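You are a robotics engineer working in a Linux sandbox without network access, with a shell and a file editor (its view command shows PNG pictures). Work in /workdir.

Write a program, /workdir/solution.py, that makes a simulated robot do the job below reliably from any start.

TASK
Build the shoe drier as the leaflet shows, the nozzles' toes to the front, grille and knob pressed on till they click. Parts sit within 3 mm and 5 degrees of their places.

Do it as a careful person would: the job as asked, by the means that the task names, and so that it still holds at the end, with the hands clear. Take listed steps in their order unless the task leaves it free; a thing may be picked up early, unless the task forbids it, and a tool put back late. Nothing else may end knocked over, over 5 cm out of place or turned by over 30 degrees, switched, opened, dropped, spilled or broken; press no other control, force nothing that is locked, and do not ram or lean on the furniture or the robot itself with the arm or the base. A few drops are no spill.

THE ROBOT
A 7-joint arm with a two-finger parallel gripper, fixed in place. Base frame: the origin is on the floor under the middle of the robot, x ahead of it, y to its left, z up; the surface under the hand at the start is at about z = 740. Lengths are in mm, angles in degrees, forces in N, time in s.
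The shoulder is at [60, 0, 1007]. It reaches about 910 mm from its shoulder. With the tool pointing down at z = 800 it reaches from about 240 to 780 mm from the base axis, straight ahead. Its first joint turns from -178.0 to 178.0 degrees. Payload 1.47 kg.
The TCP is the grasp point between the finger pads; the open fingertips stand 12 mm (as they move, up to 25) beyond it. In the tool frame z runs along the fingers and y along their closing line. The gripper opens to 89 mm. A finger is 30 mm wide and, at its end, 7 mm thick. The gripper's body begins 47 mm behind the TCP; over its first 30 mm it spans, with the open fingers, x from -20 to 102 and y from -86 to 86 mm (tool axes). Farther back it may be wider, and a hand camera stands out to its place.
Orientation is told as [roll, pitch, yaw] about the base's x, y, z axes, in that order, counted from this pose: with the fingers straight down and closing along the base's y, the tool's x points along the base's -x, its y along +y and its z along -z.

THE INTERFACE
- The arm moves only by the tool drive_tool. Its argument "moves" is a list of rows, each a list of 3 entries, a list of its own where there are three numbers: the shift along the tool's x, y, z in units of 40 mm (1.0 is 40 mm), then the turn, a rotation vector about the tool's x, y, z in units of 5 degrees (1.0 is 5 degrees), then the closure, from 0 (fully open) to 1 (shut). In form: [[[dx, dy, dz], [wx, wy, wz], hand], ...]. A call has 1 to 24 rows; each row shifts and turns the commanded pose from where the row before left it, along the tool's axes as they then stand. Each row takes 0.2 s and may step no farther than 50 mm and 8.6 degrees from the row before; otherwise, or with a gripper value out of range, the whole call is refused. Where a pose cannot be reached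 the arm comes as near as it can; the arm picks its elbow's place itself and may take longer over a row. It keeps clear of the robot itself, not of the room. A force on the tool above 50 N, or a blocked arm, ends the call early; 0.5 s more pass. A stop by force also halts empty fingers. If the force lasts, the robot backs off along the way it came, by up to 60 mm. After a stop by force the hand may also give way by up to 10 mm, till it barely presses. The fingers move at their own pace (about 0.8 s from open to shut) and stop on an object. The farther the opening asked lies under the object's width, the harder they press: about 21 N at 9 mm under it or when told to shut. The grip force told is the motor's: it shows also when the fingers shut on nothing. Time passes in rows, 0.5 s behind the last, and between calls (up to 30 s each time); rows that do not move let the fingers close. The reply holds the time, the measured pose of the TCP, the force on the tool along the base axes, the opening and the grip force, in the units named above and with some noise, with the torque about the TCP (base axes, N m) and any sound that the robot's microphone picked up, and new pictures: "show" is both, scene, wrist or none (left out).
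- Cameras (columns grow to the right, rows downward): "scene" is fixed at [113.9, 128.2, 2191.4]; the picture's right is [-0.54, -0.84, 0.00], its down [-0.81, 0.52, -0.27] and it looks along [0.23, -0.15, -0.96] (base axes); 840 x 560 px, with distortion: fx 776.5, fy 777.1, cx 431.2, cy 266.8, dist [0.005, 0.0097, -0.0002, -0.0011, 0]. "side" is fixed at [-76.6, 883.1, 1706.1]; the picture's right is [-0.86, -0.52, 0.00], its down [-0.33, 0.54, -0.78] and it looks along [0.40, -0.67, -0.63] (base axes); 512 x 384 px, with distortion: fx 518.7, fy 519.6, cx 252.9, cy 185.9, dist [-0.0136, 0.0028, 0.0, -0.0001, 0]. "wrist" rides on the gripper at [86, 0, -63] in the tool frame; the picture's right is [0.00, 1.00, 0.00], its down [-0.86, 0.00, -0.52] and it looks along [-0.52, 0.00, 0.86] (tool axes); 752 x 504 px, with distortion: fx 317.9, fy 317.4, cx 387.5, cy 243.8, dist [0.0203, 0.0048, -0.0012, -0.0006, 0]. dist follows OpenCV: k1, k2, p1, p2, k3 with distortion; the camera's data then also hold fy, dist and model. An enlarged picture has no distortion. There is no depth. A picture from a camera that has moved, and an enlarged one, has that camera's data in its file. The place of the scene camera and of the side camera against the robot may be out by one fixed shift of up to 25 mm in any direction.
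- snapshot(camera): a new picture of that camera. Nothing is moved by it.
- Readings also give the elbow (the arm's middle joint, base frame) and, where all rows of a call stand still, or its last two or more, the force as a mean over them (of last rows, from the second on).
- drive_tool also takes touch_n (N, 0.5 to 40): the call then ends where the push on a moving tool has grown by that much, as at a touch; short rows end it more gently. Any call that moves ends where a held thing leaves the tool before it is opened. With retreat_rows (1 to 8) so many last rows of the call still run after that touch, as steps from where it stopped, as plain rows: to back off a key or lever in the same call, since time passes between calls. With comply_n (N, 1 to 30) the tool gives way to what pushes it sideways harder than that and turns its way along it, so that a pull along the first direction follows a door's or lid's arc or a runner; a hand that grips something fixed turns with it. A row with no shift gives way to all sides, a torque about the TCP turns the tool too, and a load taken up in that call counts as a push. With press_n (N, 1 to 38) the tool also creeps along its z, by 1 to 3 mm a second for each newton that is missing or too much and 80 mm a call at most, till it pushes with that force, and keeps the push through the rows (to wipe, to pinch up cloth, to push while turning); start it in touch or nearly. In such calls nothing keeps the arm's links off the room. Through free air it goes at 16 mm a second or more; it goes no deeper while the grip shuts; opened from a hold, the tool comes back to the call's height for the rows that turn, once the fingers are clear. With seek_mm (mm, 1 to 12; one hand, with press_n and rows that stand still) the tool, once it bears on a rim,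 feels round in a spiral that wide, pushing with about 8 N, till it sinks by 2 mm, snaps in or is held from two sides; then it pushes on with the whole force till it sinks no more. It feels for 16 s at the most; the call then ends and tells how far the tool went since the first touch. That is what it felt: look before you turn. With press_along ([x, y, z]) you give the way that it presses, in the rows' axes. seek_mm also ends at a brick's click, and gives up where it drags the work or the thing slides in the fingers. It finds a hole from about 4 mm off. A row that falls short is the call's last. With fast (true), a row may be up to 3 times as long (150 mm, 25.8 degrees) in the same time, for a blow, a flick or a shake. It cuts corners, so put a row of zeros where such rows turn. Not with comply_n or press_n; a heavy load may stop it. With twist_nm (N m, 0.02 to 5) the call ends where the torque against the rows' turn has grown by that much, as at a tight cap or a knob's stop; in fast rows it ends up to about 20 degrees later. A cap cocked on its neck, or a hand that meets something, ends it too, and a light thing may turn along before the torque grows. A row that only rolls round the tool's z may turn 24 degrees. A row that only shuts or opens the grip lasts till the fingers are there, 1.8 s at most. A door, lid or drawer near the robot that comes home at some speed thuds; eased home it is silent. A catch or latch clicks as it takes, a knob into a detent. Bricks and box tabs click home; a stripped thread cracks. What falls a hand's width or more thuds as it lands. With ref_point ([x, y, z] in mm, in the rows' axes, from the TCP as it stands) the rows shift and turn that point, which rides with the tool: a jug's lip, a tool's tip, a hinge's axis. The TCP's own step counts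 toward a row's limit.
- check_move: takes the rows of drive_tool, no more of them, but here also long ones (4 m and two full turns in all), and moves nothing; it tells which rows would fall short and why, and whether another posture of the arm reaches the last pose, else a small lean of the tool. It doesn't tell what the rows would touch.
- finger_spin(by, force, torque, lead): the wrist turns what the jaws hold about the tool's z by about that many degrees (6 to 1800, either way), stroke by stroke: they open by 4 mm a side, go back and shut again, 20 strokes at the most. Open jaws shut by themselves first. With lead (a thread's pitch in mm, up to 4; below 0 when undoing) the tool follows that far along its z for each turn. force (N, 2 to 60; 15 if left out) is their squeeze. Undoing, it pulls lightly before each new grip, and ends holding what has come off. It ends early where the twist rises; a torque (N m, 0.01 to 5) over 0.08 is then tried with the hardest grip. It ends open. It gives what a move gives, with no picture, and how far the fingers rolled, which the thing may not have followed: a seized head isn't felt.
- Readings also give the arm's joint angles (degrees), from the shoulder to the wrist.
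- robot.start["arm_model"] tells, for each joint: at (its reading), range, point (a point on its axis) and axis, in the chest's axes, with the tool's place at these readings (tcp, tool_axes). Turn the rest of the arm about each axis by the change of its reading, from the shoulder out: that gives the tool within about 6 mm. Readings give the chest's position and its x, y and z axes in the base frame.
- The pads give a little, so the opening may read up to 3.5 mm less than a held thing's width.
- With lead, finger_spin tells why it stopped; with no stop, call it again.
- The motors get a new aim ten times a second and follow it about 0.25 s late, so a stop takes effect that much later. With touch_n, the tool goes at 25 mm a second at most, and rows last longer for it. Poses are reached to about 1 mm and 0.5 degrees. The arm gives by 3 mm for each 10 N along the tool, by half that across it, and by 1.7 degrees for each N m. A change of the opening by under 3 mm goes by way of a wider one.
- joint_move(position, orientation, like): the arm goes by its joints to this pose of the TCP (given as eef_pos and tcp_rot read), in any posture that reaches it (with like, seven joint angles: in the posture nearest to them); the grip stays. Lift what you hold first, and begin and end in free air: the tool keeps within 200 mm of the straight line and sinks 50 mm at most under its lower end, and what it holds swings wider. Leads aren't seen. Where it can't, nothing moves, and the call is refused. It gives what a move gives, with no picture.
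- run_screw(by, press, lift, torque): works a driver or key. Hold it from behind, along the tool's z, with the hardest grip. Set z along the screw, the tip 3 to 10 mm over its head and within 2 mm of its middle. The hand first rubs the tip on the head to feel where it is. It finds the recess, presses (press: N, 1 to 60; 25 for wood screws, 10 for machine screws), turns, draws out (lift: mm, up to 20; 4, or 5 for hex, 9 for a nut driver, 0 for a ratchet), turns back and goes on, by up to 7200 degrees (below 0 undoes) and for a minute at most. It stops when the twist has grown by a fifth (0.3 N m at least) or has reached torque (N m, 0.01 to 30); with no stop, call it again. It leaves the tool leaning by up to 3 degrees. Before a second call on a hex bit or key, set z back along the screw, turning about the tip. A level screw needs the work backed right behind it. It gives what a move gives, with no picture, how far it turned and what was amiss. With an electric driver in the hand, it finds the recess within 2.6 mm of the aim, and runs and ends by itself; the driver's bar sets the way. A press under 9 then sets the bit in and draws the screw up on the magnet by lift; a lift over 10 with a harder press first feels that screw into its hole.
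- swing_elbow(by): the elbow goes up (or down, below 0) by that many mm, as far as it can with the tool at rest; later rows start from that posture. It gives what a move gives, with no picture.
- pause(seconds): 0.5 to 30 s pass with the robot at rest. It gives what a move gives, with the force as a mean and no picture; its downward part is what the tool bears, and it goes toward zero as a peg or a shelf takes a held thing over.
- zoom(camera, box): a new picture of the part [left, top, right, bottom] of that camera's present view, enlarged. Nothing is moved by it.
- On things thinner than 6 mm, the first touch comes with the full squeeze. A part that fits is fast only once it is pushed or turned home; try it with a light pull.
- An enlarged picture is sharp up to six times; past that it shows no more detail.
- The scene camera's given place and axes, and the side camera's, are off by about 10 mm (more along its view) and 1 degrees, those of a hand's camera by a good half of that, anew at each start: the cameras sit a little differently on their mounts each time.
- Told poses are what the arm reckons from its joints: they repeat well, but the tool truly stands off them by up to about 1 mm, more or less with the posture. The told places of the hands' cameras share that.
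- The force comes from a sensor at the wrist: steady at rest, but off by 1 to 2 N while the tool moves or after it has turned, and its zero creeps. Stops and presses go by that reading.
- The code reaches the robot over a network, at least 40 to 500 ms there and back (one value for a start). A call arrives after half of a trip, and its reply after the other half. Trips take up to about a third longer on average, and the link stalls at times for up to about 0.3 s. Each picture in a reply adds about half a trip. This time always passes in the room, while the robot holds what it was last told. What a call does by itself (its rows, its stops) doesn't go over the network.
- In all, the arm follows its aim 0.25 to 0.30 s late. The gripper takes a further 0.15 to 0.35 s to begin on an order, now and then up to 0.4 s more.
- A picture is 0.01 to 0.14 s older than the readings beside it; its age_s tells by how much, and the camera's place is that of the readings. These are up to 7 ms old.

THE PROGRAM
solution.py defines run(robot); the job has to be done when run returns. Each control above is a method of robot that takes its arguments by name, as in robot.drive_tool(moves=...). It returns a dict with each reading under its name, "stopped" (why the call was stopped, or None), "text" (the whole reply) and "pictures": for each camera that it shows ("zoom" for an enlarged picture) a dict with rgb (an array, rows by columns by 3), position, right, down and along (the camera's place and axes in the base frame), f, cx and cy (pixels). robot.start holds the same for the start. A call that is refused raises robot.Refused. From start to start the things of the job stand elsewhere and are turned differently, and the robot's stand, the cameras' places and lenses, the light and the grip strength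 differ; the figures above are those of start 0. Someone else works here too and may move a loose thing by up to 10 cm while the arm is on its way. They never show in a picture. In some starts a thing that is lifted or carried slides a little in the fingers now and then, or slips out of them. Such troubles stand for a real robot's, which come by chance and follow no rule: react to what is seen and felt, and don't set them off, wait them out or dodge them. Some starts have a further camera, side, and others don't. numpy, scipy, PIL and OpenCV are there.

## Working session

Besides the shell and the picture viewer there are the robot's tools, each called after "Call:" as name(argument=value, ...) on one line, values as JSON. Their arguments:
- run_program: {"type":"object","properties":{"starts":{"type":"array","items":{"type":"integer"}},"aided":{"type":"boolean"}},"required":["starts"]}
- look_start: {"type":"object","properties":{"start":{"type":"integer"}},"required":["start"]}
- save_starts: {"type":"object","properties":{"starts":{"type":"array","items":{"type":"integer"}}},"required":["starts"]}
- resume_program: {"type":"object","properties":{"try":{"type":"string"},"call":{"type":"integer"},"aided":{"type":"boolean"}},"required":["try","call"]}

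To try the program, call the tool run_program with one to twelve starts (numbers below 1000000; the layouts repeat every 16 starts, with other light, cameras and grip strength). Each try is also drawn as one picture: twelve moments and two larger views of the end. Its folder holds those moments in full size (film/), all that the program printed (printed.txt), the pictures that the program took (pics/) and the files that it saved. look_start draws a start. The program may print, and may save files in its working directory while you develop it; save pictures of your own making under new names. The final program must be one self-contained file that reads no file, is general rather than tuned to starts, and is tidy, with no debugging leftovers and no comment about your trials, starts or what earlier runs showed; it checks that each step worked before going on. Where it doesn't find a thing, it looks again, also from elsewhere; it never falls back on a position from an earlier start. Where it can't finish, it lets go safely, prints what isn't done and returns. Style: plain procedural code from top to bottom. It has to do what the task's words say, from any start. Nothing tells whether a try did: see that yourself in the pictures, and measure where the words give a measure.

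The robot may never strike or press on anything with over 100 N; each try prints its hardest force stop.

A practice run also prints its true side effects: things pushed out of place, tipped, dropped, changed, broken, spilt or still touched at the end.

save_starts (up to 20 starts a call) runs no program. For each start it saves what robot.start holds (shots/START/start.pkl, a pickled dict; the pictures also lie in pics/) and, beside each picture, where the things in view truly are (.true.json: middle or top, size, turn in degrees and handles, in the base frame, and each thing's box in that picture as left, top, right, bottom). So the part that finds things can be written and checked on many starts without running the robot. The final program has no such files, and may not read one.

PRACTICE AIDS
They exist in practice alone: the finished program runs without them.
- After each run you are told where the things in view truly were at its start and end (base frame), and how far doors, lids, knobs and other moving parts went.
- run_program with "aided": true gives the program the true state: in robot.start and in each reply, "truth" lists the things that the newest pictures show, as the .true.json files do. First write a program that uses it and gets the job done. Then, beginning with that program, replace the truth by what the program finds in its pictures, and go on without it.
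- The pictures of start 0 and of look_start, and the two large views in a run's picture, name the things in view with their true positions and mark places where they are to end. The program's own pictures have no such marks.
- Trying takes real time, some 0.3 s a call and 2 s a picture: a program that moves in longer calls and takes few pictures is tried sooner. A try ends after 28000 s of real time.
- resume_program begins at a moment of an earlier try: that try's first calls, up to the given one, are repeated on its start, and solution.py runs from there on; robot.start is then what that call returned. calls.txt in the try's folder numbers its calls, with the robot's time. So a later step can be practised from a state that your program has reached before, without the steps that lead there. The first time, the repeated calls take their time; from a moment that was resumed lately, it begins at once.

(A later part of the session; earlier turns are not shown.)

Call:
run_program(starts=[43,50,28])

```text
start 43: the program ran to its end; ended at 1505 s after 971 calls; force stops 0; side effects: none; picture: runs/040_start43/film.png
truly, at the start (base frame, mm): drip collar middle [448.0, 487.0, 748.0], turned -22.0 degrees; air tube middle [438.0, 344.0, 792.0], turned -174.0 degrees; nozzle middle [400.0, -175.0, 784.0], turned -90.0 degrees; drip collar middle [353.0, 384.0, 758.0], turned -54.0 degrees; air tube middle [359.0, 530.0, 757.0], turned 176.0 degrees; nozzle middle [400.0, -285.0, 784.0], turned -90.0 degrees; drip collar middle [351.0, 241.0, 758.0], turned -102.0 degrees; air tube middle [554.0, 339.0, 792.0], turned -180.0 degrees; riser tube middle [399.0, -100.0, 782.0], turned -159.0 degrees; nozzle middle [498.0, -180.0, 783.0],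 turned 129.0 degrees; drip collar middle [623.0, 390.0, 758.0], turned -158.0 degrees; air tube middle [545.0, 522.0, 758.0], turned 177.0 degrees; riser tube middle [660.0, -334.0, 782.0], turned 145.0 degrees; nozzle middle [515.0, -285.0, 784.0], turned -90.0 degrees; charcoal cartridge middle [315.0, -18.0, 762.0], turned -49.0 degrees; charcoal cartridge middle [711.0, -201.0, 762.0], turned 86.0 degrees
truly, at the end (base frame, mm): drip collar middle [506.0, -60.0, 803.0], turned -66.0 degrees; air tube middle [507.0, 161.0, 845.0], turned 157.0 degrees; nozzle middle [495.0, 162.0, 906.0], turned -91.0 degrees; drip collar middle [597.0, -60.0, 803.0], turned -66.0 degrees; air tube middle [597.0, 161.0, 845.0], turned -178.0 degrees; nozzle middle [584.0, 159.0, 956.0], turned -89.0 degrees; drip collar middle [507.0, 161.0, 803.0], turned -58.0 degrees; air tube middle [506.0, -59.0, 845.0], turned 149.0 degrees; riser tube middle [596.0, -58.0, 905.0], turned -144.0 degrees; nozzle middle [585.0, -58.0, 956.0], turned -90.0 degrees; drip collar middle [597.0, 160.0, 803.0], turned -172.0 degrees; air tube middle [597.0, -59.0, 845.0], turned 136.0 degrees; riser tube middle [597.0, 160.0, 905.0], turned -170.0 degrees; nozzle middle [494.0, -58.0, 906.0], turned -91.0 degrees; charcoal cartridge middle [516.0, 5.0, 817.0], turned -51.0 degrees; charcoal cartridge middle [515.0, 96.0, 817.0], turned 115.0 degrees
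The shoe drier is built.

start 50: the program ran to its end; ended at 1853 s after 1195 calls; force stops 0; side effects: none; picture: runs/040_start50/film.png
truly, at the start (base frame, mm): drip collar middle [474.0, 485.0, 758.0], turned -168.0 degrees; air tube middle [735.0, 315.0, 792.0], turned -158.0 degrees; nozzle middle [479.0, -113.0, 783.0], turned 152.0 degrees; drip collar middle [622.0, 550.0, 748.0], turned -143.0 degrees; air tube middle [552.0, 296.0, 792.0], turned 80.0 degrees; nozzle middle [500.0, -235.0, 784.0], turned -90.0 degrees; drip collar middle [725.0, 480.0, 758.0], turned -115.0 degrees; air tube middle [655.0, 296.0, 792.0], turned -91.0 degrees; riser tube middle [722.0, -149.0, 782.0], turned -21.0 degrees; nozzle middle [572.0, -143.0, 769.0], turned 153.0 degrees; drip collar middle [553.0, 392.0, 758.0], turned 160.0 degrees; air tube middle [429.0, 359.0, 792.0], turned 158.0 degrees; riser tube middle [458.0, -303.0, 782.0], turned -57.0 degrees; nozzle middle [615.0, -235.0, 784.0], turned -90.0 degrees; charcoal cartridge middle [769.0, 89.0, 772.0], turned -95.0 degrees; charcoal cartridge middle [454.0, 0.0, 772.0], turned -33.0 degrees
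truly, at the end (base frame, mm): drip collar middle [696.0, 209.0, 803.0], turned -154.0 degrees; air tube middle [601.0, -8.0, 845.0], turned -171.0 degrees; nozzle middle [685.0, 208.0, 956.0], turned -91.0 degrees; drip collar middle [607.0, 212.0, 803.0], turned 111.0 degrees; air tube middle [697.0, 209.0, 845.0], turned 65.0 degrees; nozzle middle [588.0, -9.0, 906.0], turned -89.0 degrees; drip collar middle [600.0, -8.0, 803.0], turned -57.0 degrees; air tube middle [606.0, 211.0, 845.0], turned -139.0 degrees; riser tube middle [697.0, 208.0, 905.0], turned 10.0 degrees; nozzle middle [680.0, -11.0, 956.0], turned -92.0 degrees; drip collar middle [691.0, -11.0, 803.0], turned 173.0 degrees; air tube middle [692.0, -10.0, 845.0], turned 114.0 degrees; riser tube middle [692.0, -11.0, 905.0], turned -27.0 degrees; nozzle middle [594.0, 210.0, 906.0], turned -89.0 degrees; charcoal cartridge middle [612.0, 55.0, 817.0], turned -96.0 degrees; charcoal cartridge middle [614.0, 147.0, 817.0], turned -20.0 degrees
The shoe drier is built.

start 28: the program ran to its end; ended at 1262 s after 907 calls; force stops 0; side effects: none; picture: runs/040_start28/film.png
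truly, at the start (base frame, mm): drip collar middle [512.0, 496.0, 748.0], turned -98.0 degrees; air tube middle [652.0, 445.0, 792.0], turned 83.0 degrees; nozzle middle [400.0, -175.0, 784.0], turned -90.0 degrees; drip collar middle [351.0, 269.0, 758.0], turned -144.0 degrees; air tube middle [666.0, 360.0, 792.0], turned -131.0 degrees; nozzle middle [400.0, -285.0, 784.0], turned -90.0 degrees; drip collar middle [368.0, 430.0, 758.0], turned -152.0 degrees; air tube middle [636.0, 274.0, 792.0], turned -19.0 degrees; riser tube middle [539.0, -354.0, 782.0], turned 36.0 degrees; nozzle middle [515.0, -175.0, 784.0], turned -90.0 degrees; drip collar middle [465.0, 290.0, 758.0], turned 24.0 degrees; air tube middle [583.0, 425.0, 792.0], turned 138.0 degrees; riser tube middle [745.0, -266.0, 758.0], turned 90.0 degrees; nozzle middle [515.0, -285.0, 784.0], turned -90.0 degrees; charcoal cartridge middle [341.0, -112.0, 772.0], turned -13.0 degrees; charcoal cartridge middle [399.0, -20.0, 772.0], turned 15.0 degrees
truly, at the end (base frame, mm): drip collar middle [505.0, -60.0, 803.0], turned 110.0 degrees; air tube middle [506.0, -59.0, 845.0], turned 39.0 degrees; nozzle middle [495.0, -59.0, 906.0], turned -91.0 degrees; drip collar middle [596.0, 161.0, 803.0], turned -159.0 degrees; air tube middle [506.0, 161.0, 845.0], turned -145.0 degrees; nozzle middle [583.0, -59.0, 956.0], turned -90.0 degrees; drip collar middle [597.0, -60.0, 803.0], turned 148.0 degrees; air tube middle [597.0, 160.0, 845.0], turned -33.0 degrees; riser tube middle [596.0, 161.0, 905.0], turned 81.0 degrees; nozzle middle [494.0, 162.0, 906.0], turned -91.0 degrees; drip collar middle [507.0, 160.0, 803.0], turned 54.0 degrees; air tube middle [596.0, -60.0, 845.0], turned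 94.0 degrees; riser tube middle [595.0, -59.0, 905.0], turned -122.0 degrees; nozzle middle [584.0, 162.0, 956.0], turned -91.0 degrees; charcoal cartridge middle [515.0, 4.0, 817.0], turned 143.0 degrees; charcoal cartridge middle [516.0, 96.0, 817.0], turned 29.0 degrees
The shoe drier is built.
```

```bash
cd /workdir && cp dev/final_034.py solution.py; for d in runs/040*; do echo "== $d"; grep -E "FAILED|GONE|NO |BASE|HIGHER|pop|LEFT" $d/log.txt | cut -c1-100 | awk '{ $2=""; print }' | tr '\n' ';' | fold -w 3000; echo; done
```

```text
== runs/040_start28
88  FAILED;101  BASE 0.76 268 [ 0.32 -0.76] -0.05;137  LEFT 0 0.15 0.36;137  NO really, belief shifted [2.61 3.03] 0.24;150  FAILED;163  BASE 0.79 428 [-2.61 -2.42] -0.31;177  BASE 0.82 519 [-2.51 -2.86] -0.25;206  LEFT 1 0.37 0.05;234  LEFT 2 0.58 0.01;255  FAILED;271  BASE 0.89 398 [ 0.04 -0.05] -0.02;341  LEFT 3 2.40 0.01;341  NO really, belief shifted [-2.93 2.72] -1.28;377  LEFT 4 4.54 0.00;383  LEFT 4 4.57 0.00;389  LEFT 4 4.80 0.00;395  LEFT 4 5.08 0.00;395  FAILED;408  BASE 0.91 390 [ 3.1 -2.28] 1.32;423  BASE 0.83 497 [ 2.92 -2.38] 1.31;440  SOUND [heard: pop];449  LEFT 4 0.63 0.00;473  LEFT 5 0.17 0.00;498  LEFT 6 0.85 0.00;498  NO really, belief shifted [-1.19 -3.82] -1.07;522  LEFT 7 0.50 0.00;547  LEFT 8 0.24 0.01;571  LEFT 9 0.95 0.00;595  LEFT 10 1.31 0.03;595  NO really, belief shifted [-3.83 -1.17] -0.72;620  LEFT 11 0.41 0.00;645  LEFT 12 3.60 0.01;651  LEFT 12 3.49 0.01;657  LEFT 12 3.35 0.00;663  LEFT 12 3.65 0.00;663  FAILED;676  BASE 0.84 338 [3.08 1.72] 0.65;691  BASE 0.78 415 [3.25 1.14] 0.74;713  LEFT 12 0.68 0.00;737  LEFT 13 0.31 0.00;737  NO really, belief shifted [-3.86 1.06] -1.01;793  LEFT 14 0.92 0.00;818  LEFT 15 0.83 0.27;842  LEFT 16 2.48 0.04;842  NO really, belief shifted [-3.01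 2.63] -0.43;866  LEFT 17 0.65 0.36;891  LEFT 18 0.68 0.24;906  BASE 0.76 407 [ 2.58 -2.4 ] 0.45;
== runs/040_start43
97  LEFT 0 1.06 0.10;97  NO really, belief shifted [-3.7 1.52] 1.26;133  LEFT 1 2.15 0.50;162  LEFT 2 1.08 0.00;190  LEFT 3 0.31 0.02;190  NO really, belief shifted [-3.95 -0.66] -1.36;225  LEFT 4 1.95 0.00;249  LEFT 5 1.62 0.00;281  LEFT 6 4.84 0.00;287  LEFT 6 5.25 0.00;293  LEFT 6 5.65 0.00;299  LEFT 6 5.41 0.00;299  FAILED;314  BASE 0.89 433 [3.57 0.87] 1.37;329  BASE 0.86 497 [3.67 0.99] 1.40;351  LEFT 6 0.75 0.00;351  NO really, belief shifted [-0.93 -3.89] 0.48;356  GONE air tube [360.09 544.14 758.18] 0.29 s058.jpg;356  FAILED;369  BASE 0.67 268 [1.68 4.12] -0.30;384  BASE 0.84 496 [0.36 3.73] -0.41;409  LEFT 7 0.64 0.00;434  LEFT 8 0.70 0.00;444  GONE air tube [545.89 543.52 758.18] 0.28 s072.jpg;444  FAILED;459  BASE 0.00 0 [0. 0.] 0.00;489  LEFT 9 1.52 0.00;520  LEFT 10 0.68 0.01;520  NO really, belief shifted [-0.53 -3.96] -1.03;545  LEFT 11 0.95 0.00;576  LEFT 12 3.15 0.00;582  LEFT 12 3.44 0.00;588  LEFT 12 3.37 0.00;594  LEFT 12 3.48 0.00;594  FAILED;607  BASE 0.85 347 [0.21 4.26] 1.06;623  BASE 0.80 436 [0.4 4.14] 1.02;645  LEFT 12 0.83 0.00;669  LEFT 13 1.27 0.00;669  NO really, belief shifted [-2.16 3.37] -0.97;694  LEFT 14 1.06 0.01;719  LEFT 15 1.54 0.61;743  LEFT 16 1.36 0.54;743  NO really, belief shifted [-0.67 -3.94] 1.18;767  LEFT 17 1.27 0.17;784  FAILED;799  BASE 0.74 321 [0.23 4.22] -1.24;814  BASE 0.71 394 [0.17 4.35] -1.20;858  FAILED;874  BASE 0.78 324 [-0.09 0.17] -0.01;954  LEFT 18 0.67 0.19;970  BASE 0.81 425 [ 0.36 -0.17] -0.05;
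== runs/040_start50
86  FAILED;99  BASE 0.64 255 [-1.71 0.91] -0.34;111  FAILED;124  BASE 0.53 250 [-0.56 0.87] 0.02;146  FAILED;159  BASE 0.62 239 [-1.06 0.76] 0.13;174  BASE 0.79 521 [-0.29 -0.57] 0.05;190  FAILED;203  BASE 0.60 233 [-0.97 -0.96] 0.06;290  LEFT 0 0.36 0.30;290  NO really, belief shifted [3.96 0.59] -0.22;299  GONE nozzle [ 473.17 -124.14 750.44] 0.06 s028.jpg;299  FAILED;312  BASE 0.72 387 [-4.19 -1.05] 0.34;326  BASE 0.79 558 [-4.23 -1.13] 0.31;362  LEFT 1 1.29 0.12;391  LEFT 2 0.60 0.06;419  LEFT 3 0.52 0.02;419  NO really, belief shifted [-1.66 -3.64] 0.31;454  LEFT 4 2.59 0.01;484  LEFT 5 1.89 0.00;523  LEFT 6 5.32 0.00;529  LEFT 6 5.74 0.00;535  LEFT 6 5.60 0.00;541  LEFT 6 5.39 0.00;541  FAILED;556  BASE 0.83 381 [2.12 4.49] -0.32;571  BASE 0.77 501 [1.75 2.82] -0.30;593  LEFT 6 1.13 0.00;593  NO really, belief shifted [-3.8 1.25] -1.48;623  LEFT 7 0.33 0.02;683  LEFT 8 4.13 0.00;689  LEFT 8 4.43 0.01;695  LEFT 8 4.88 0.00;701  LEFT 8 2.15 0.00;725  LEFT 9 1.40 0.00;750  LEFT 10 0.45 0.01;750  NO really, belief shifted [-1.38 -3.76] 1.06;774  LEFT 11 1.93 0.01;811  FAILED;836  BASE 0.68 198 [-2.99 4.41] -2.33;850  BASE 0.71 493 [-2.13 3.24] -2.40;875  LEFT 12 0.46 0.00;899  LEFT 13 0.47 0.00;899  NO really, belief shifted [-3.35 -2.18] 0.78;924  LEFT 14 0.59 0.01;949  LEFT 15 2.39 0.43;981  LEFT 16 2.15 0.81;981  NO really, belief shifted [-0.43 3.98] -0.49;990  FAILED;1004  BASE 0.72 191 [-0.93 -3.5 ] -1.02;1018  BASE 0.79 409 [-3.06 -3.62] -0.83;1073  LEFT 17 1.13 0.44;1110  FAILED;1123  BASE 0.71 336 [-0.53 0.12] 0.11;1178  LEFT 18 0.84 0.63;1194  BASE 0.77 427 [-0.13 0.02] 0.04;
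```

```bash
cd /workdir && awk '$1>=60 && $1<=292' runs/040_start50/log.txt | grep -v " fit \| end \|marks" | cut -c1-170; echo; awk '$1>=775 && $1<=812' runs/040_start50/log.txt | cut -c1-170
```

```text
 67   81.7 SURVEY 10 {}
 67   81.7 PLAN 0 filter [763.38 386.17 750.44] 3.19 23.20 40.00 72
 80  125.7 see filter 0.97 [-0.36  1.93  0.  ] 0.00 s002.jpg
 83  131.6 STOPPED stopped in row 1: the held thing left the tool; the commanded pose is now the measured one
 84  132.8 closed 28.00 40.00 [-2.25 -1.43  2.5 ] [ 0.03 -0.26  0.01] [0.60 -0.10 0.90] 0.30
 86  136.0 FAILED
 99  150.1 BASE 0.64 255 [-1.71  0.91] -0.34
 99  150.1 ROUND 3 {}
 99  150.1 PLAN 0 filter [763.02 388.1  750.44] 5.19 23.20 40.00 72
111  165.6 see filter 0.98 [ 5.54 -0.02  0.  ] 0.00 s004.jpg
111  165.6 NO: the part is not as planned
111  165.6 FAILED
124  182.1 BASE 0.53 250 [-0.56  0.87] 0.02
124  182.1 ROUND 3 {}
124  182.1 PLAN 0 filter [768.56 388.08 750.44] 5.95 40.00 63.00 72
140  201.3 see filter 0.99 [0.98 0.21 0.  ] 0.00 s006.jpg
144  208.6 closed 51.20 63.00 [-0.63  0.51  1.39] [-0.06 -0.1   0.07] [-0.40 1.50 2.70] 1.30
146  212.2 FAILED
159  225.9 BASE 0.62 239 [-1.06  0.76] 0.13
159  225.9 ROUND 3 {}
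174  244.4 BASE 0.79 521 [-0.29 -0.57] 0.05
174  244.4 views [s007.jpg s008.jpg s009.jpg]
174  244.4 PLAN 0 filter [769.54 388.28 750.44] 7.95 40.00 63.00 72
190  265.8 see filter 0.92 [ 2.99 -4.82  0.58] 0.71 s011.jpg
190  265.8 NO: the part is not as planned
190  265.8 FAILED
203  280.4 BASE 0.60 233 [-0.97 -0.96] 0.06
203  280.4 ROUND 3 {}
203  280.4 PLAN 0 air tube [734.67 312.31 750.44] 0.73 20.00 36.00 10
215  298.9 see air tube 0.97 [ 0.27  2.18 -0.  ] 0.00 s012.jpg
219  306.6 closed 36.00 36.00 [ 0.21 -0.32 -0.73] [-0.13  0.1  -0.47] [-0.10 0.00 0.00] 28.40
221  308.6 grip air tube [0.92 0.91 0.89] [-0.36 -0.16  0.17] [-0.75 -0.16  0.35] s013.jpg
225  314.7 grip air tube [0.95 0.92 0.90] [0.04 0.   0.01] [ 0.22  0.02 -0.57] s014.jpg
227  319.3 lowered [ 0.18  0.62 -0.13] [-0.90 -0.50 2.90] False
230  322.6 see air tube 0.96 [ 0.23  0.6  -0.  ] 0.00 s015.jpg
230  322.6 PLAN 0 filter [772.53 383.46 751.02] 3.69 22.84 41.00 72
246  343.8 see filter 1.00 [-0.29  0.18  0.  ] 0.00 s017.jpg
250  350.8 closed 40.80 41.00 [-0.69  1.15 -0.19] [ 0.17 -0.04 -0.06] [0.30 0.00 0.10] 27.70
252  352.7 grip filter [0.96 0.94 0.92] [ 0.52 -0.27  0.62] [0.35 0.49 0.96] s018.jpg
257  361.1 grip filter [0.97 0.94 0.92] [ 0.17 -0.43 -0.2 ] [1.36 0.04 0.85] s019.jpg
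259  365.8 lowered [0.34 0.22 0.28] [-0.40 -0.40 0.20] True
262  368.9 see filter 0.98 [0.27 0.55 0.  ] 0.00 s020.jpg
262  368.9 PLAN 0 filter [511.29 -40.75 750.44] 5.39 12.00 61.00 0
274  384.2 see filter 1.00 [-0.98 -0.85  0.  ] 0.00 s022.jpg
278  391.1 closed 62.00 61.00 [0.15 0.3  0.56] [-0.08 -0.   -0.1 ] [0.30 0.30 0.60] 28.10
280  393.0 grip filter [0.99 0.97 0.94] [-0.61 -0.72  0.3 ] [-0.22 -0.68  0.18] s023.jpg
284  399.6 grip filter [0.99 0.97 0.94] [-0.07  0.06 -0.  ] [ 0.   -0.49 -0.08] s024.jpg
285  399.6 seat base 0.98 123 [ 0.35  1.08 -0.23] [-0.27 -0.01  0.  ] s025.jpg
287  405.2 lowered [ 0.56 -0.12 -0.15] [-0.40 -0.60 4.00] False
290  408.9 see filter 0.99 [ 0.04 -0.35  0.  ] 0.00 s026.jpg
290  408.9 LEFT 0 0.36 0.30
290  408.9 NO really, belief shifted [3.96 0.59] -0.22
290  408.9 PLAN 1 grille [487.76 178.24 750.44] 3.31 0.00 54.00 0

782 1188.7 see air tube 0.98 [ 0.2  -0.11 -0.  ] 0.00 s121.jpg
786 1195.8 closed 35.50 36.00 [-0.46 -0.34  0.34] [ 0.3 -0.1 -0. ] [-0.30 0.30 0.50] 28.20
788 1197.9 grip air tube [0.91 0.89 0.87] [-0.09 -0.88  0.28] [ 0.14 -0.12  0.37] s122.jpg
793 1204.7 grip air tube [0.91 0.90 0.87] [-0.02 -0.1   0.04] [ 0.16  0.01 -0.5 ] s123.jpg
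794 1204.7 seat base 0.74 31 [-4.69  5.5   0.43] [-0.18 -0.12 -0.78] s124.jpg
796 1209.9 lowered [-0.23  0.39 17.77] [0.20 0.00 0.40] True
799 1212.8 grip air tube [0.90 0.88 0.85] [-0.46  0.16 -0.14] [-0.08 -0.47 -0.22] s125.jpg
800 1212.8 seat base 0.89 35 [-6.19  5.1   0.39] [-0.2   0.01 -1.32] s126.jpg
802 1217.9 lowered [ 0.17 -0.1  17.62] [-0.20 -0.40 0.50] True
803 1235.2 sought 17.29
806 1238.4 grip air tube [0.92 0.90 0.87] [-2.04 -0.5  -0.94] [ 0.46 -1.99  0.02] s127.jpg
807 1238.4 seat base 0.70 43 [-5.24  5.85  0.17] [-0.01 -0.13 -0.93] s128.jpg
809 1243.6 lowered [-0.1   0.04 17.54] [-0.10 0.30 1.00] True
810 1260.9 sought 17.57
811 1262.8 FAILED
```

```bash
cd /workdir && awk '($1>=60 && $1<=102)||($1>=234 && $1<=342)' runs/040_start28/log.txt | grep -v " fit \| end \|marks" | cut -c1-170; echo; awk '$1>=767 && $1<=955' runs/040_start43/log.txt | grep -v " fit " | cut -c1-170; echo;  awk '$1>=981 && $1<=1124' runs/040_start50/log.txt | grep -v " fit \|INSPECT" | cut -c1-170
```

```text
 68   71.7 SURVEY 10 {}
 68   71.7 PLAN 0 filter [562.14 329.81 749.77] 1.91 0.00 61.00 0
 81  112.1 see filter 1.00 [ 0.4  -0.68 -0.  ] 0.00 s002.jpg
 85  118.7 closed 61.90 61.00 [-0.46 -0.41 -0.2 ] [-0.1  -0.1   0.33] [0.10 0.10 0.50] 26.90
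 88  123.8 FAILED
101  135.5 BASE 0.76 268 [ 0.32 -0.76] -0.05
101  135.5 ROUND 3 {}
101  135.5 PLAN 0 filter [562.54 329.13 749.77] 3.92 0.00 61.00 0
234  304.8 see cartridge 0.95 [0.4  0.42 0.  ] 0.01 s028.jpg
234  304.8 LEFT 2 0.58 0.01
234  304.8 PLAN 3 cartridge [ 340.62 -111.32  749.77] 0.00 0.00 21.00 0
246  319.7 see cartridge 0.98 [-0.38 -0.21  0.  ] 0.00 s030.jpg
250  326.5 closed 22.00 21.00 [ 0.76  0.4  -0.04] [ 0.1 -0.1 -0. ] [0.10 -0.10 -0.10] 27.50
252  328.4 grip cartridge [0.95 0.92 0.90] [ 0.18  0.   -0.02] [ 0.09  0.09 -0.57] s031.jpg
255  332.3 STOPPED stopped in row 1: the held thing left the tool; the commanded pose is now the measured one
255  332.3 FAILED
271  349.9 BASE 0.89 398 [ 0.04 -0.05] -0.02
271  349.9 in seat cartridge 0.01
271  349.9 ROUND 3 {}
271  349.9 PLAN 3 cartridge [486.14 -29.24 804.93] 2.18 90.00 42.00 27
285  370.3 see cartridge 0.73 [-0.39  0.53  2.61] 1.93 s033.jpg
289  376.6 closed 43.90 42.00 [0.16 0.56 0.09] [-0.11 -0.01  0.01] [0.00 0.00 0.20] 26.50
291  378.6 grip cartridge [0.92 0.89 0.86] [0.32 0.22 0.37] [-0.67  0.38 -0.26] s034.jpg
295  383.9 grip cartridge [0.91 0.87 0.85] [ 0.29  0.   -0.31] [0.27 0.08 0.17] s035.jpg
297  388.4 lowered [0.38 0.36 2.74] [-0.20 0.20 0.60] True
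300  391.2 see cartridge 0.90 [-1.44  0.91  3.53] 2.40 s036.jpg
300  391.2 PLAN 3 cartridge [ 618.21 -207.85  763.46] 7.32 55.00 21.00 0
317  412.2 see cartridge 0.72 [-2.06  1.5  -3.51] 1.13 s038.jpg
321  418.7 closed 22.00 21.00 [-0.78 -0.08  0.64] [-0.27  0.19  0.35] [0.00 -0.30 -0.20] 27.50
323  420.6 grip cartridge [0.75 0.87 0.82] [ 2.97  0.27 -3.84] [-0.42  2.38  0.71] s039.jpg
328  428.0 grip cartridge [0.89 0.87 0.85] [-0.11  0.04  0.34] [-0.03  0.13 -0.13] s040.jpg
329  428.0 seat base 0.94 155 [ 0.15 -0.57  0.77] [ 0.13 -0.11 -0.06] s041.jpg
331  432.7 lowered [ 0.2   0.16 12.66] [-0.10 0.40 0.50] True
334  435.5 grip cartridge [0.89 0.87 0.85] [-0.08 -0.02  0.1 ] [ 0.12 -0.05 -0.  ] s042.jpg
335  435.5 seat base 0.92 152 [ 0.24 -0.54  0.66] [ 0.12 -0.1  -0.09] s043.jpg
337  440.2 lowered [ 0.01 -0.05 12.84] [0.00 0.20 0.80] True
338  447.4 STOPPED stopped in row 8: it sank and bears again, or is held from two sides; the commanded pose is now the measured one
338  447.4 sought -1.01
341  450.3 see cartridge 0.94 [-0.4  -2.37  0.  ] 0.01 s044.jpg
341  450.3 LEFT 3 2.40 0.01
341  450.3 NO really, belief shifted [-2.93  2.72] -1.28
341  450.3 PLAN 4 knob [390.68  28.8  749.77] 1.28 0.00 30.00 0

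767 1148.0 see nozzle 0.98 [ 1.22  0.35 -0.  ] 0.00 s130.jpg
767 1148.0 LEFT 17 1.27 0.17
767 1148.0 PLAN 18 nozzle [ 489.6  -187.07  750.18] 1.12 0.00 36 0
776 1161.2 see nozzle 0.95 [ 0.05 -0.22  0.  ] 0.00 s131.jpg
780 1168.5 closed 34.70 36 [-0.87 -0.08 -0.49] [ 0.1   0.2  -0.11] [0.00 -0.20 0.40] 26.70
782 1170.6 grip nozzle [0.94 0.89 0.87] [-0.17 -0.02  0.26] [ 0.04 -0.47  0.37] s132.jpg
784 1173.7 STOPPED the held thing left the tool; the commanded pose is now the measured one
784 1173.7 FAILED
799 1193.5 BASE 0.74 321 [0.23 4.22] -1.24
814 1215.0 BASE 0.71 394 [0.17 4.35] -1.20
814 1215.0 INSPECT 4 knob [ 0.   -0.    1.13] 0.87 1.01 0.00
814 1215.0 INSPECT 2 cartridge [ 0.   -0.    7.35] 0.80 0.91 0.00
814 1215.0 INSPECT 3 cartridge [-0.    0.   -1.27] 0.86 0.42 0.00
814 1215.0 INSPECT 13 riser [ 0.   -0.    5.78] 0.95 1.26 0.00
814 1215.0 INSPECT 14 riser [0.   0.   1.69] 0.99 0.81 0.00
814 1215.0 INSPECT 8 collar [ 0.   -0.    1.44] 0.94 0.80 0.00
814 1215.0 INSPECT 6 collar [-0.   -0.    0.84] 0.94 0.79 0.00
814 1215.0 INSPECT 7 collar [ 0.   -0.   -1.24] 0.93 0.18 0.00
814 1215.0 INSPECT 5 collar [-0.   -0.    0.85] 0.96 0.83 0.00
814 1215.0 INSPECT 11 air tube [-0.    0.   -0.32] 0.85 0.83 0.00
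814 1215.0 INSPECT 12 air tube [-0.    0.   -6.74] 0.81 0.50 0.00
814 1215.0 INSPECT 1 grille [ 0.   -0.    0.18] 0.94 0.49 0.18
814 1215.0 INSPECT 17 nozzle [0.   0.   1.04] 0.83 1.44 1.04
814 1215.0 INSPECT 16 nozzle [ 0.   -0.   -1.15] 0.89 0.85 1.15
814 1215.0 INSPECT 15 nozzle [ 0.    0.   -1.66] 0.88 1.08 1.66
814 1215.0 INSPECT 9 air tube [0.   0.   4.58] 0.80 0.19 0.00
814 1215.0 INSPECT 10 air tube [-0.  -0.   5.6] 0.79 0.34 0.00
814 1215.0 views [s133.jpg s134.jpg s135.jpg]
814 1215.0 ROUND 3 {}
814 1215.0 PLAN 18 nozzle [ 446.21 -166.12  769.42] 20.89 110.00 36 1
823 1256.6 see nozzle 0.89 [-0.1  -1.02 -0.  ] 0.85 s136.jpg
827 1263.9 closed 35.70 36 [-0.11 -0.71 -0.14] [ 0.09 -0.08 -0.16] [-0.10 -0.10 0.10] 28.10
829 1265.8 grip nozzle [0.91 0.89 0.88] [ 0.01 -0.01  1.03] [-0.38 -0.46  0.22] s137.jpg
833 1272.1 grip nozzle [0.94 0.92 0.90] [ 0.13  0.08 -0.  ] [0.01 0.45 0.36] s138.jpg
835 1276.8 lowered [ 0.8   0.35 -1.14] [-1.20 0.60 3.90] False
838 1280.0 see nozzle 0.88 [ 0.97  1.3  -0.  ] 0.54 s139.jpg
838 1280.0 PLAN 18 nozzle [ 641.45 -208.29  769.42] 13.50 48.72 75 1
851 1298.1 see nozzle 0.79 [-0.29 -1.22 -1.02] 0.64 s140.jpg
855 1306.1 closed 72.10 75 [-0.68 -0.13 -0.16] [ 0.    0.08 -0.34] [0.00 0.00 0.10] 27.20
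857 1308.0 grip nozzle [0.83 0.84 0.81] [ 0.53 -0.11  0.28] [ 0.1  -0.68  0.12] s141.jpg
858 1312.0 STOPPED stopped in row 9: the held thing left the tool; the commanded pose is now the measured one
858 1312.0 SOUND [heard: thud]
858 1312.0 FAILED
874 1330.7 BASE 0.78 324 [-0.09  0.17] -0.01
874 1330.7 ROUND 3 {}
874 1330.7 PLAN 18 nozzle [ 469.56 -265.67  769.42] 19.69 110.00 36 1
883 1370.2 see nozzle 0.90 [-0.03 -0.33 -0.  ] 0.11 s142.jpg
887 1377.4 closed 36.00 36 [-0.57 -0.82  0.48] [-0.27 -0.36 -0.34] [-0.20 0.10 -0.10] 27.90
889 1379.5 grip nozzle [0.92 0.91 0.89] [ 0.42 -0.12  0.52] [-0.13  0.29 -0.11] s143.jpg
894 1388.6 grip nozzle [0.92 0.89 0.87] [-0.29  0.02  0.21] [ 0.45  0.04 -0.14] s144.jpg
896 1393.2 lowered [ 0.45  0.8  -0.99] [-1.20 -1.20 4.00] False
899 1396.9 see nozzle 0.90 [-0.05  2.63 -0.  ] 1.22 s145.jpg
899 1396.9 PLAN 18 nozzle [462.62 365.33 769.42] 11.89 48.72 75 1
912 1414.9 see nozzle 0.78 [-0.23 -1.28 -0.55] 0.99 s146.jpg
916 1423.0 closed 72.10 75 [ 0.35 -0.33  0.33] [-0.14 -0.06 -0.1 ] [0.00 -0.10 0.20] 27.70
918 1424.9 grip nozzle [0.78 0.76 0.70 0.71] [-0.38 -0.07  0.46] [-0.13 -0.7  -0.45] s147.jpg
924 1438.0 grip nozzle [0.84 0.81 0.81] [-0.08  0.08  0.15] [-0.07 -0.09  0.27] s148.jpg
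926 1443.1 lowered [ 0.45 -0.81 -0.37] [-0.10 0.10 0.70] True
929 1446.3 see nozzle 0.90 [ 0.81 -0.75 -0.  ] 0.00 s149.jpg
929 1446.3 PLAN 18 nozzle [ 613.68 -229.48  750.18] 0.00 0.00 36 0
938 1457.7 see nozzle 0.88 [ 0.6  -0.39 -0.  ] 0.00 s150.jpg
942 1464.5 closed 34.70 36 [-0.12 -0.4   0.57] [ 0.   -0.1  -0.18] [0.10 0.30 0.20] 27.50
944 1466.5 grip nozzle [0.91 0.89 0.87] [-0.71 -0.01  0.05] [-0.27 -0.36 -0.16] s151.jpg
948 1470.9 grip nozzle [0.91 0.89 0.84] [-0.42 -0.12  0.21] [ 0.4  -0.76 -0.11] s152.jpg
949 1470.9 seat riser 0.93 133 [-0.51  0.96 -0.33] [ 0.01  0.07 -0.  ] s153.jpg
951 1477.9 lowered [0.58 0.22 0.26] [-0.50 0.10 0.50] True
954 1481.2 see nozzle 0.98 [ 0.64  0.2  -0.  ] 0.00 s154.jpg
954 1481.2 LEFT 18 0.67 0.19

981 1521.4 see nozzle 0.97 [-1.21  1.78 -0.  ] 0.00 s160.jpg
981 1521.4 LEFT 16 2.15 0.81
981 1521.4 NO really, belief shifted [-0.43  3.98] -0.49
981 1521.4 PLAN 17 nozzle [ 499.96 -182.74  761.9 ] 12.81 40.16 75 1
990 1537.5 see nozzle 0.99 [-0.18  8.85  4.58] 16.71 s161.jpg
990 1537.5 NO: the part is not as planned
990 1537.5 FAILED
1004 1553.0 BASE 0.72 191 [-0.93 -3.5 ] -1.02
1018 1571.0 BASE 0.79 409 [-3.06 -3.62] -0.83
1018 1571.0 views [s162.jpg s163.jpg s164.jpg]
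1018 1571.0 ROUND 3 {}
1018 1571.0 PLAN 17 nozzle [ 499.78 -173.89  766.48] 14.67 48.72 75 1
1032 1594.3 see nozzle 0.83 [-0.01  1.09  0.  ] 0.55 s165.jpg
1036 1602.0 closed 72.50 75 [-0.1  -0.41  0.27] [-0.22 -0.14  0.21] [0.10 -0.30 0.80] 22.80
1038 1603.9 grip nozzle [0.80 0.75 0.72] [ 0.33 -0.73  0.13] [ 0.21 -0.34 -0.04] s166.jpg
1043 1612.7 grip nozzle [0.82 0.77 0.70] [-0.02  0.13  0.1 ] [-0.22 -0.05  0.61] s167.jpg
1045 1617.4 lowered [-0.52  0.31  0.33] [0.40 -0.20 0.80] True
1048 1620.5 see nozzle 0.90 [-0.82  0.5  -0.  ] 0.00 s168.jpg
1048 1620.5 PLAN 17 nozzle [491.95 339.29 750.44] 0.56 12.00 36 0
1057 1631.7 see nozzle 0.99 [ 0.25  0.51 -0.  ] 0.00 s169.jpg
1061 1638.8 closed 36.00 36 [-0.54 -0.36  0.33] [-0.41  0.1   0.03] [-0.20 0.40 0.90] 28.10
1063 1640.9 grip nozzle [0.88 0.88 0.88] [-0.3  -0.87  0.88] [0.26 0.86 0.28] s170.jpg
1067 1646.6 grip nozzle [0.90 0.88 0.86] [-0.06 -0.05  0.06] [ 0.17  0.03 -0.35] s171.jpg
1068 1646.6 seat riser 0.96 128 [ 0.95  0.04 -0.22] [-0.12  0.04  0.  ] s172.jpg
1070 1654.2 lowered [ 1.17 -0.07 -0.83] [-0.30 0.20 3.10] False
1073 1657.5 see nozzle 1.00 [ 0.86 -0.73 -0.  ] 0.00 s173.jpg
1073 1657.5 LEFT 17 1.13 0.44
1073 1657.5 PLAN 18 nozzle [ 591.61 -115.89  768.57] 22.83 90.00 63 1
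1082 1680.1 see nozzle 0.79 [ 1.36  0.95 -0.  ] 0.11 s174.jpg
1086 1687.7 closed 62.00 63 [ 0.04 -0.35 -0.82] [-0.26  0.11 -0.08] [0.10 0.60 0.40] 28.00
1088 1689.8 grip nozzle [0.92 0.90 0.87] [-0.02 -0.29  0.17] [-0.32  0.12  0.28] s175.jpg
1092 1698.8 grip nozzle [0.83 0.83 0.78] [-0.29 -0.07  0.3 ] [-0.5   1.35 -0.27] s176.jpg
1094 1703.3 lowered [-0.04  0.42 -1.33] [-0.90 -1.20 3.00] False
1097 1706.5 see nozzle 0.86 [-0.16  0.31 -2.33] 0.22 s177.jpg
1097 1706.5 PLAN 18 nozzle [646.26 366.32 767.34] 12.06 48.72 75 1
1110 1725.2 see nozzle 0.26 [ 0.39 -1.09  0.  ] 0.68 s178.jpg
1110 1725.2 FAILED
1123 1740.4 BASE 0.71 336 [-0.53  0.12] 0.11
1123 1740.4 ROUND 3 {}
1123 1740.4 PLAN 18 nozzle [645.38 365.35 769.67] 14.07 48.72 75 1
```

```bash
cd /workdir/dev && python - <<'E'
import cv2,numpy as np
d='/workdir/runs/040_start50/'
ims=[cv2.resize(cv2.imread(d+f's{n:03d}.jpg'),(700,470)) for n in (1,2,4,6,11,17)]
cv2.imwrite('o1.png',np.vstack([np.hstack(ims[i:i+2]) for i in (0,2,4)]))
E
awk '/^--- /{p=($2>=81 && $2<=86)||($2>=141 && $2<=145)} p' ../runs/040_start50/replies.txt | grep -v "chest\|joints allow\|elbow\|mean force" | cut -c1-150 | tr '\n' ' ' | sed 's/--- /\n/g'
```

```text
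81 drive_tool rows=3 {} time: 127.6 eef_pos: [748.0, 385.3, 832.4] tcp_rot: [12.9, 19.2, -93.3] force: [3.0, -2.2, -1.0] torque: [0.33, 0.37, 0.22] width: 52.0 gripper_force: 0.0 joint angles: [24.4, 62.6, 5.9, 50.5, 6.3, 46.4, -62.0] 
82 drive_tool rows=9 {'touch_n': 6} time: 130.1 eef_pos: [757.6, 385.8, 789.2] tcp_rot: [12.6, 19.7, -92.8] force: [-0.1, -0.1, 0.1] torque: [0.02, -0.02, 0.0] width: 52.0 gripper_force: 0.0 joint angles: [24.0, 70.6, 6.7, 43.0, 6.3, 46.1, -63.4] 
83 drive_tool rows=1 {} time: 131.6 eef_pos: [757.8, 385.9, 792.0] tcp_rot: [12.9, 19.7, -92.7] force: [-0.2, 0.2, 1.3] torque: [0.0, -0.06, 0.0] width: 28.0 gripper_force: 0.4 joint angles: [24.0, 70.1, 6.7, 43.6, 6.3, 45.8, -63.5] stopped in row 1: the held thing left the tool; the commanded pose is now the measured one 
84 drive_tool rows=2 {} time: 132.8 eef_pos: [757.9, 385.9, 792.1] tcp_rot: [12.8, 19.8, -92.8] force: [0.6, -0.1, 0.9] torque: [0.0, 0.05, 0.02] width: 28.0 gripper_force: 0.3 joint angles: [24.0, 70.1, 6.7, 43.6, 6.3, 45.8, -63.4] 
85 drive_tool rows=1 {} time: 134.1 eef_pos: [758.3, 386.4, 791.3] tcp_rot: [12.8, 19.8, -92.8] force: [-0.3, -0.3, -0.1] torque: [0.06, -0.06, -0.01] width: 52.0 gripper_force: 0.0 joint angles: [24.0, 70.5, 6.7, 42.8, 6.3, 46.1, -63.4] 
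86 drive_tool rows=6 {} time: 136.0 eef_pos: [745.7, 388.4, 850.6] tcp_rot: [12.9, 19.8, -92.8] force: [0.2, 0.1, -0.2] torque: [-0.01, 0.02, 0.02] width: 52.0 gripper_force: 0.0 joint angles: [24.0, 60.9, 6.8, 50.8, 6.0, 47.6, -62.0] 
141 drive_tool rows=3 {} time: 203.3 eef_pos: [741.8, 393.3, 824.9] tcp_rot: [0.0, 40.0, 166.4] force: [1.4, -0.7, -0.4] torque: [0.08, 0.12, 0.03] width: 74.8 gripper_force: 0.0 joint angles: [43.0, 60.6, -13.4, 60.6, -32.1, 38.1, 74.5] 
142 drive_tool rows=9 {'touch_n': 6} time: 205.9 eef_pos: [741.5, 393.6, 780.6] tcp_rot: [0.0, 40.0, 166.4] force: [-0.4, -0.1, -0.3] torque: [0.01, -0.07, 0.02] width: 74.8 gripper_force: 0.0 joint angles: [43.2, 65.5, -14.4, 59.0, -32.6, 35.3, 77.1] 
143 drive_tool rows=1 {} time: 207.4 eef_pos: [741.4, 394.4, 781.6] tcp_rot: [0.0, 40.1, 166.4] force: [-0.5, 1.1, 2.1] torque: [0.01, -0.05, 0.02] width: 51.2 gripper_force: 0.3 joint angles: [43.3, 65.5, -14.5, 59.0, -32.6, 35.3, 77.2] 
144 drive_tool rows=2 {} time: 208.6 eef_pos: [741.4, 394.2, 781.5] tcp_rot: [0.0, 40.1, 166.4] force: [-0.4, 1.5, 2.7] torque: [0.01, -0.03, 0.01] width: 51.2 gripper_force: 1.3 joint angles: [43.3, 65.4, -14.5, 59.1, -32.6, 35.2, 77.2] 
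145 drive_tool rows=1 {} time: 210.2 eef_pos: [741.7, 393.3, 780.0] tcp_rot: [0.0, 40.0, 166.4] force: [0.2, 0.0, 0.0] torque: [0.0, 0.02, -0.01] width: 75.2 gripper_force: 0.0 joint angles: [43.2, 65.6, -14.5, 59.1, -32.6, 35.1, 77.2] 
```

View /workdir/dev/o1.png

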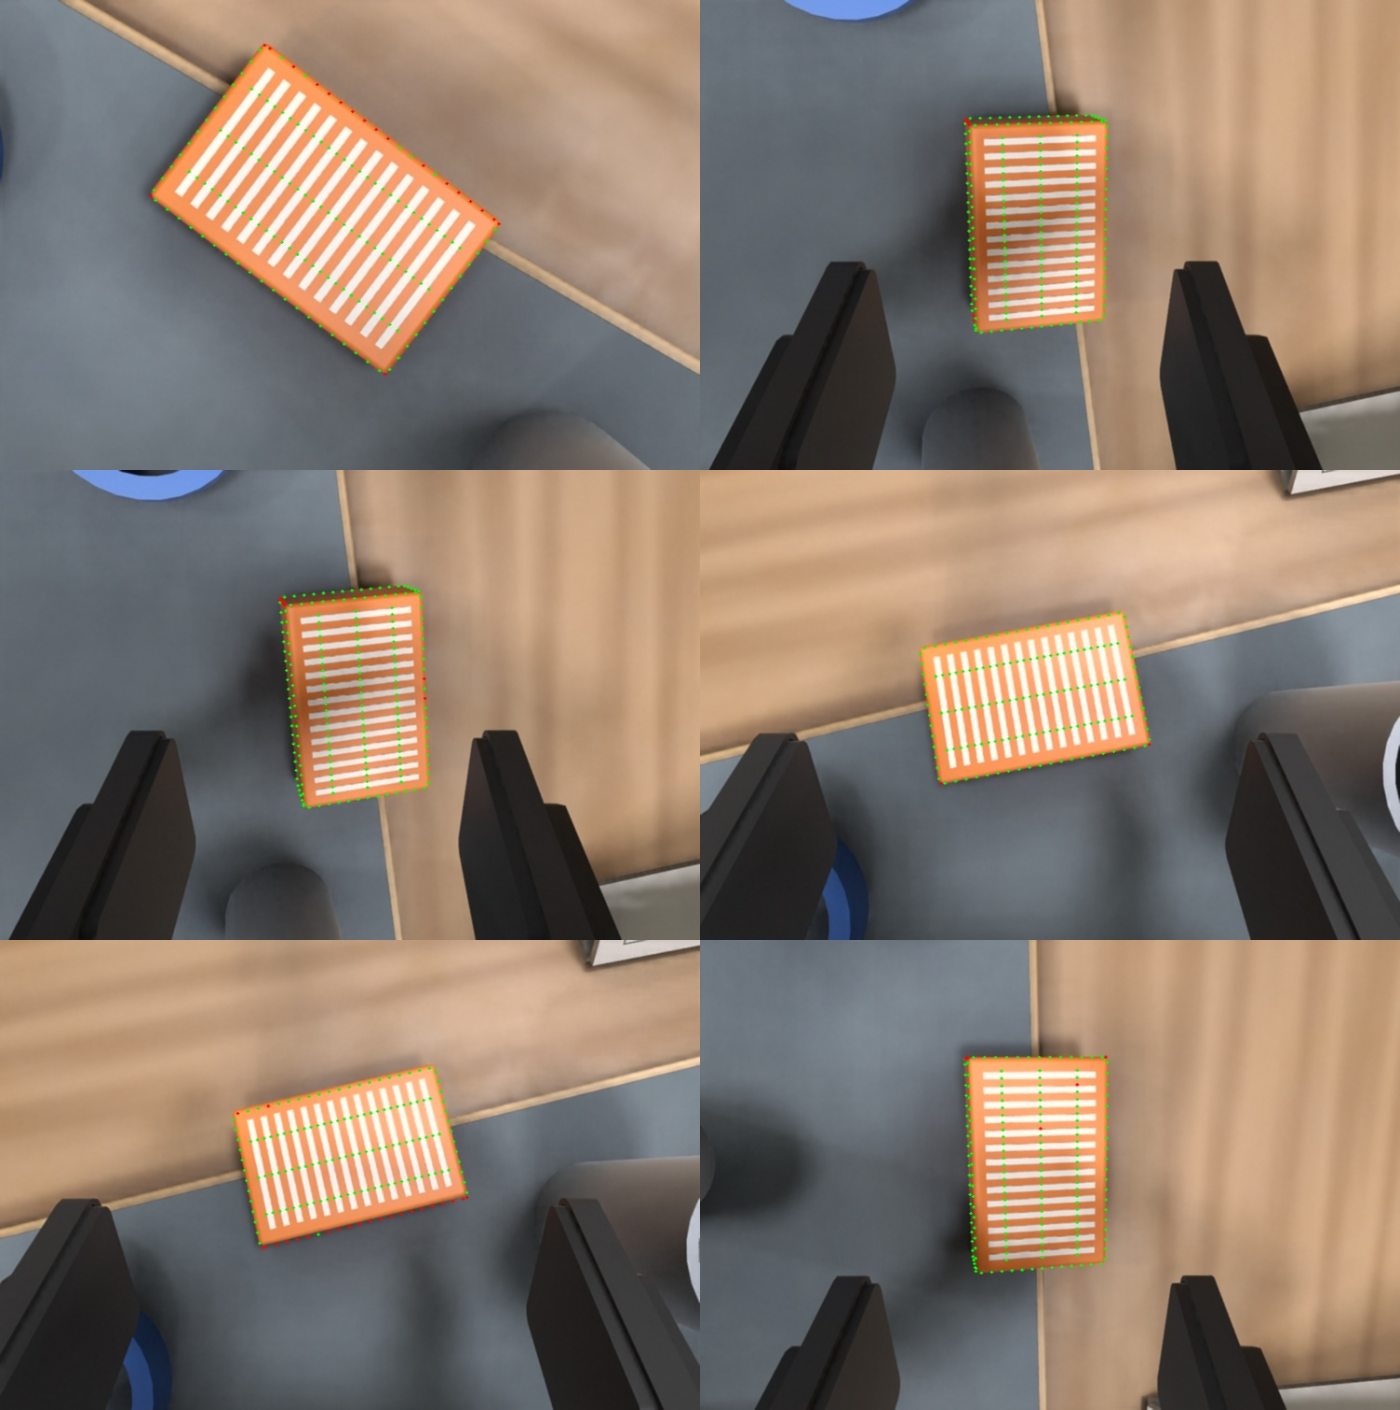

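```bash
cd /workdir && for f in runs/0[1-4]*/log.txt; do s=${f#*start}; s=${s%%/*}; if [ $((s%16)) = 2 ]; then echo "$f: $(grep -E 'PLAN 0|closed' $f | head -2 | cut -c1-75 | tr '\n' ' ')"; fi; done; cat dev/t6.py; ls dev/drops | head -5; grep -l "extraction" dev/*.py
```

```text
runs/013_start34/log.txt:  35   53.5 PLAN 0 air tube [734.75 316.74 749.93] 0.78 12.00 True  43   97.5 closed 35.60 36.00 [-0.08 -0.13  1.03] [ 0.16  0.   -0.29] [0.10 
runs/015_start50/log.txt:  67   80.2 PLAN 0 air tube [734.89 313.12 749.6 ] 0.78 12.00 True  80  122.3 closed 35.50 36.00 [-0.18  0.81  0.65] [-0.2 -0.2  0. ] [-0.30 - 
runs/017_start18/log.txt:  79  119.5 closed 20.40 25 [ 0.1  -0.24  0.09] [ 0.22 -0.08 -0.04] [-0.20 0 103  155.0 closed 72.00 75 [ 1.13 -0.44  0.16] [-0.04  0.26 -0.09] [0.00 0. 
runs/017_start2/log.txt:  79  110.2 closed 20.40 25 [ 0.54  0.51 -0.61] [0.2  0.11 0.18] [0.60 0.30  102  144.4 closed 72.00 75 [0.56 0.26 0.89] [-0.01  0.03  0.11] [0.50 0.00  
runs/017_start34/log.txt:  79  114.7 closed 20.50 25 [ 0.54 -0.08  0.56] [ 0.11  0.33 -0.16] [0.00 0. 
runs/017_start50/log.txt:  79  122.4 closed 20.50 25 [-0.19  0.1   0.64] [ 0.04 -0.31 -0.09] [0.00 0. 103  161.0 closed 72.00 75 [1.39 0.19 0.46] [ 0.08  0.03 -0.17] [0.50 -0.30 
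runs/018_start50/log.txt:  67   77.7 PLAN 0 air tube [734.51 312.96 750.22] 0.78 12.00 True  80  124.3 closed 35.50 36.00 [-0.25  0.04  0.89] [-0.22  0.    0.1 ] [0.20 
runs/019_start66/log.txt: 107  153.2 PLAN 0 air tube [734.34 314.88 750.96] 0.78 12.00 True 120  202.6 closed 35.60 36.00 [-0.27  0.66  0.55] [ 0.16  0.33 -0.01] [0.10 
runs/023_start82/log.txt:  67   66.4 PLAN 0 filter [763.21 390.27 749.56] 2.49 23.20 40.00 72  84  117.5 closed 40.80 40.00 [-0.68 -0.85  1.02] [-0.27 -0.17  0.03] [-0.2 
runs/036_start7010/log.txt:  67   81.1 PLAN 0 filter [763.83 389.55 750.16] 3.19 23.20 40.00 72  84  135.5 closed 41.10 40.00 [ 0.04 -0.05 -0.53] [ 0.16  0.11 -0.27] [0.10 
runs/036_start7026/log.txt:  67   96.2 PLAN 0 filter [764.14 389.12 750.76] 3.19 23.20 40.00 72  84  153.1 closed 40.70 40.00 [-0.43  0.22 -0.45] [0.05 0.04 0.01] [0.00 0. 
runs/040_start50/log.txt:  67   81.7 PLAN 0 filter [763.38 386.17 750.44] 3.19 23.20 40.00 72  84  132.8 closed 28.00 40.00 [-2.25 -1.43  2.5 ] [ 0.03 -0.26  0.01] [0.60 
from off import *
import off
off.trace=lambda *a: None
for s in map(int,sys.argv[1:]):
    cell=pickle.load(open(f'cell{s}.pkl','rb')); t0=time.time(); out=[]; cell['failed']=[]
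    for i,st in enumerate(SEATS):
      for it in range(8):
        goal=cell['base']@st['pose']; P=[p for p in cell['parts'] if p['kind']==st['kind'] and p['place'] is None]
        w=best_plan(cell,P,goal)
        if w is None: out.append('FAIL'+st['kind']); P[0].update(pose=goal,place=i); break
        k=w['part']['kind']; g=w['grasp']
        out.append(('X' if len(w['stations'])>1 else '')+f"{k[:3]}:{w['cost']:.0f}"+(f"/p{angle_between(g[:3,2],-UP):.0f}w{w['width']:.0f}" if g[2,2]>-.999 else ''))
        if not w['stations']: w['part'].update(pose=goal,place=i); break
        cell.update(held=w['part'],grip=inv(w['grasp']),span=w['width'])
        t=best_tool(cell,[twins(k,p) for p in w['stations']]); cell['held']=None
        w['part'].update(pose=t@cell['grip']); out[-1]='>'+out[-1]
    print(s,round(time.time()-t0),' '.join(out),flush=True)
1_0.pkl
1_1.pkl
1_10.pkl
1_100.pkl
1_101.pkl
dev/final_024.py
dev/final_034.py
```

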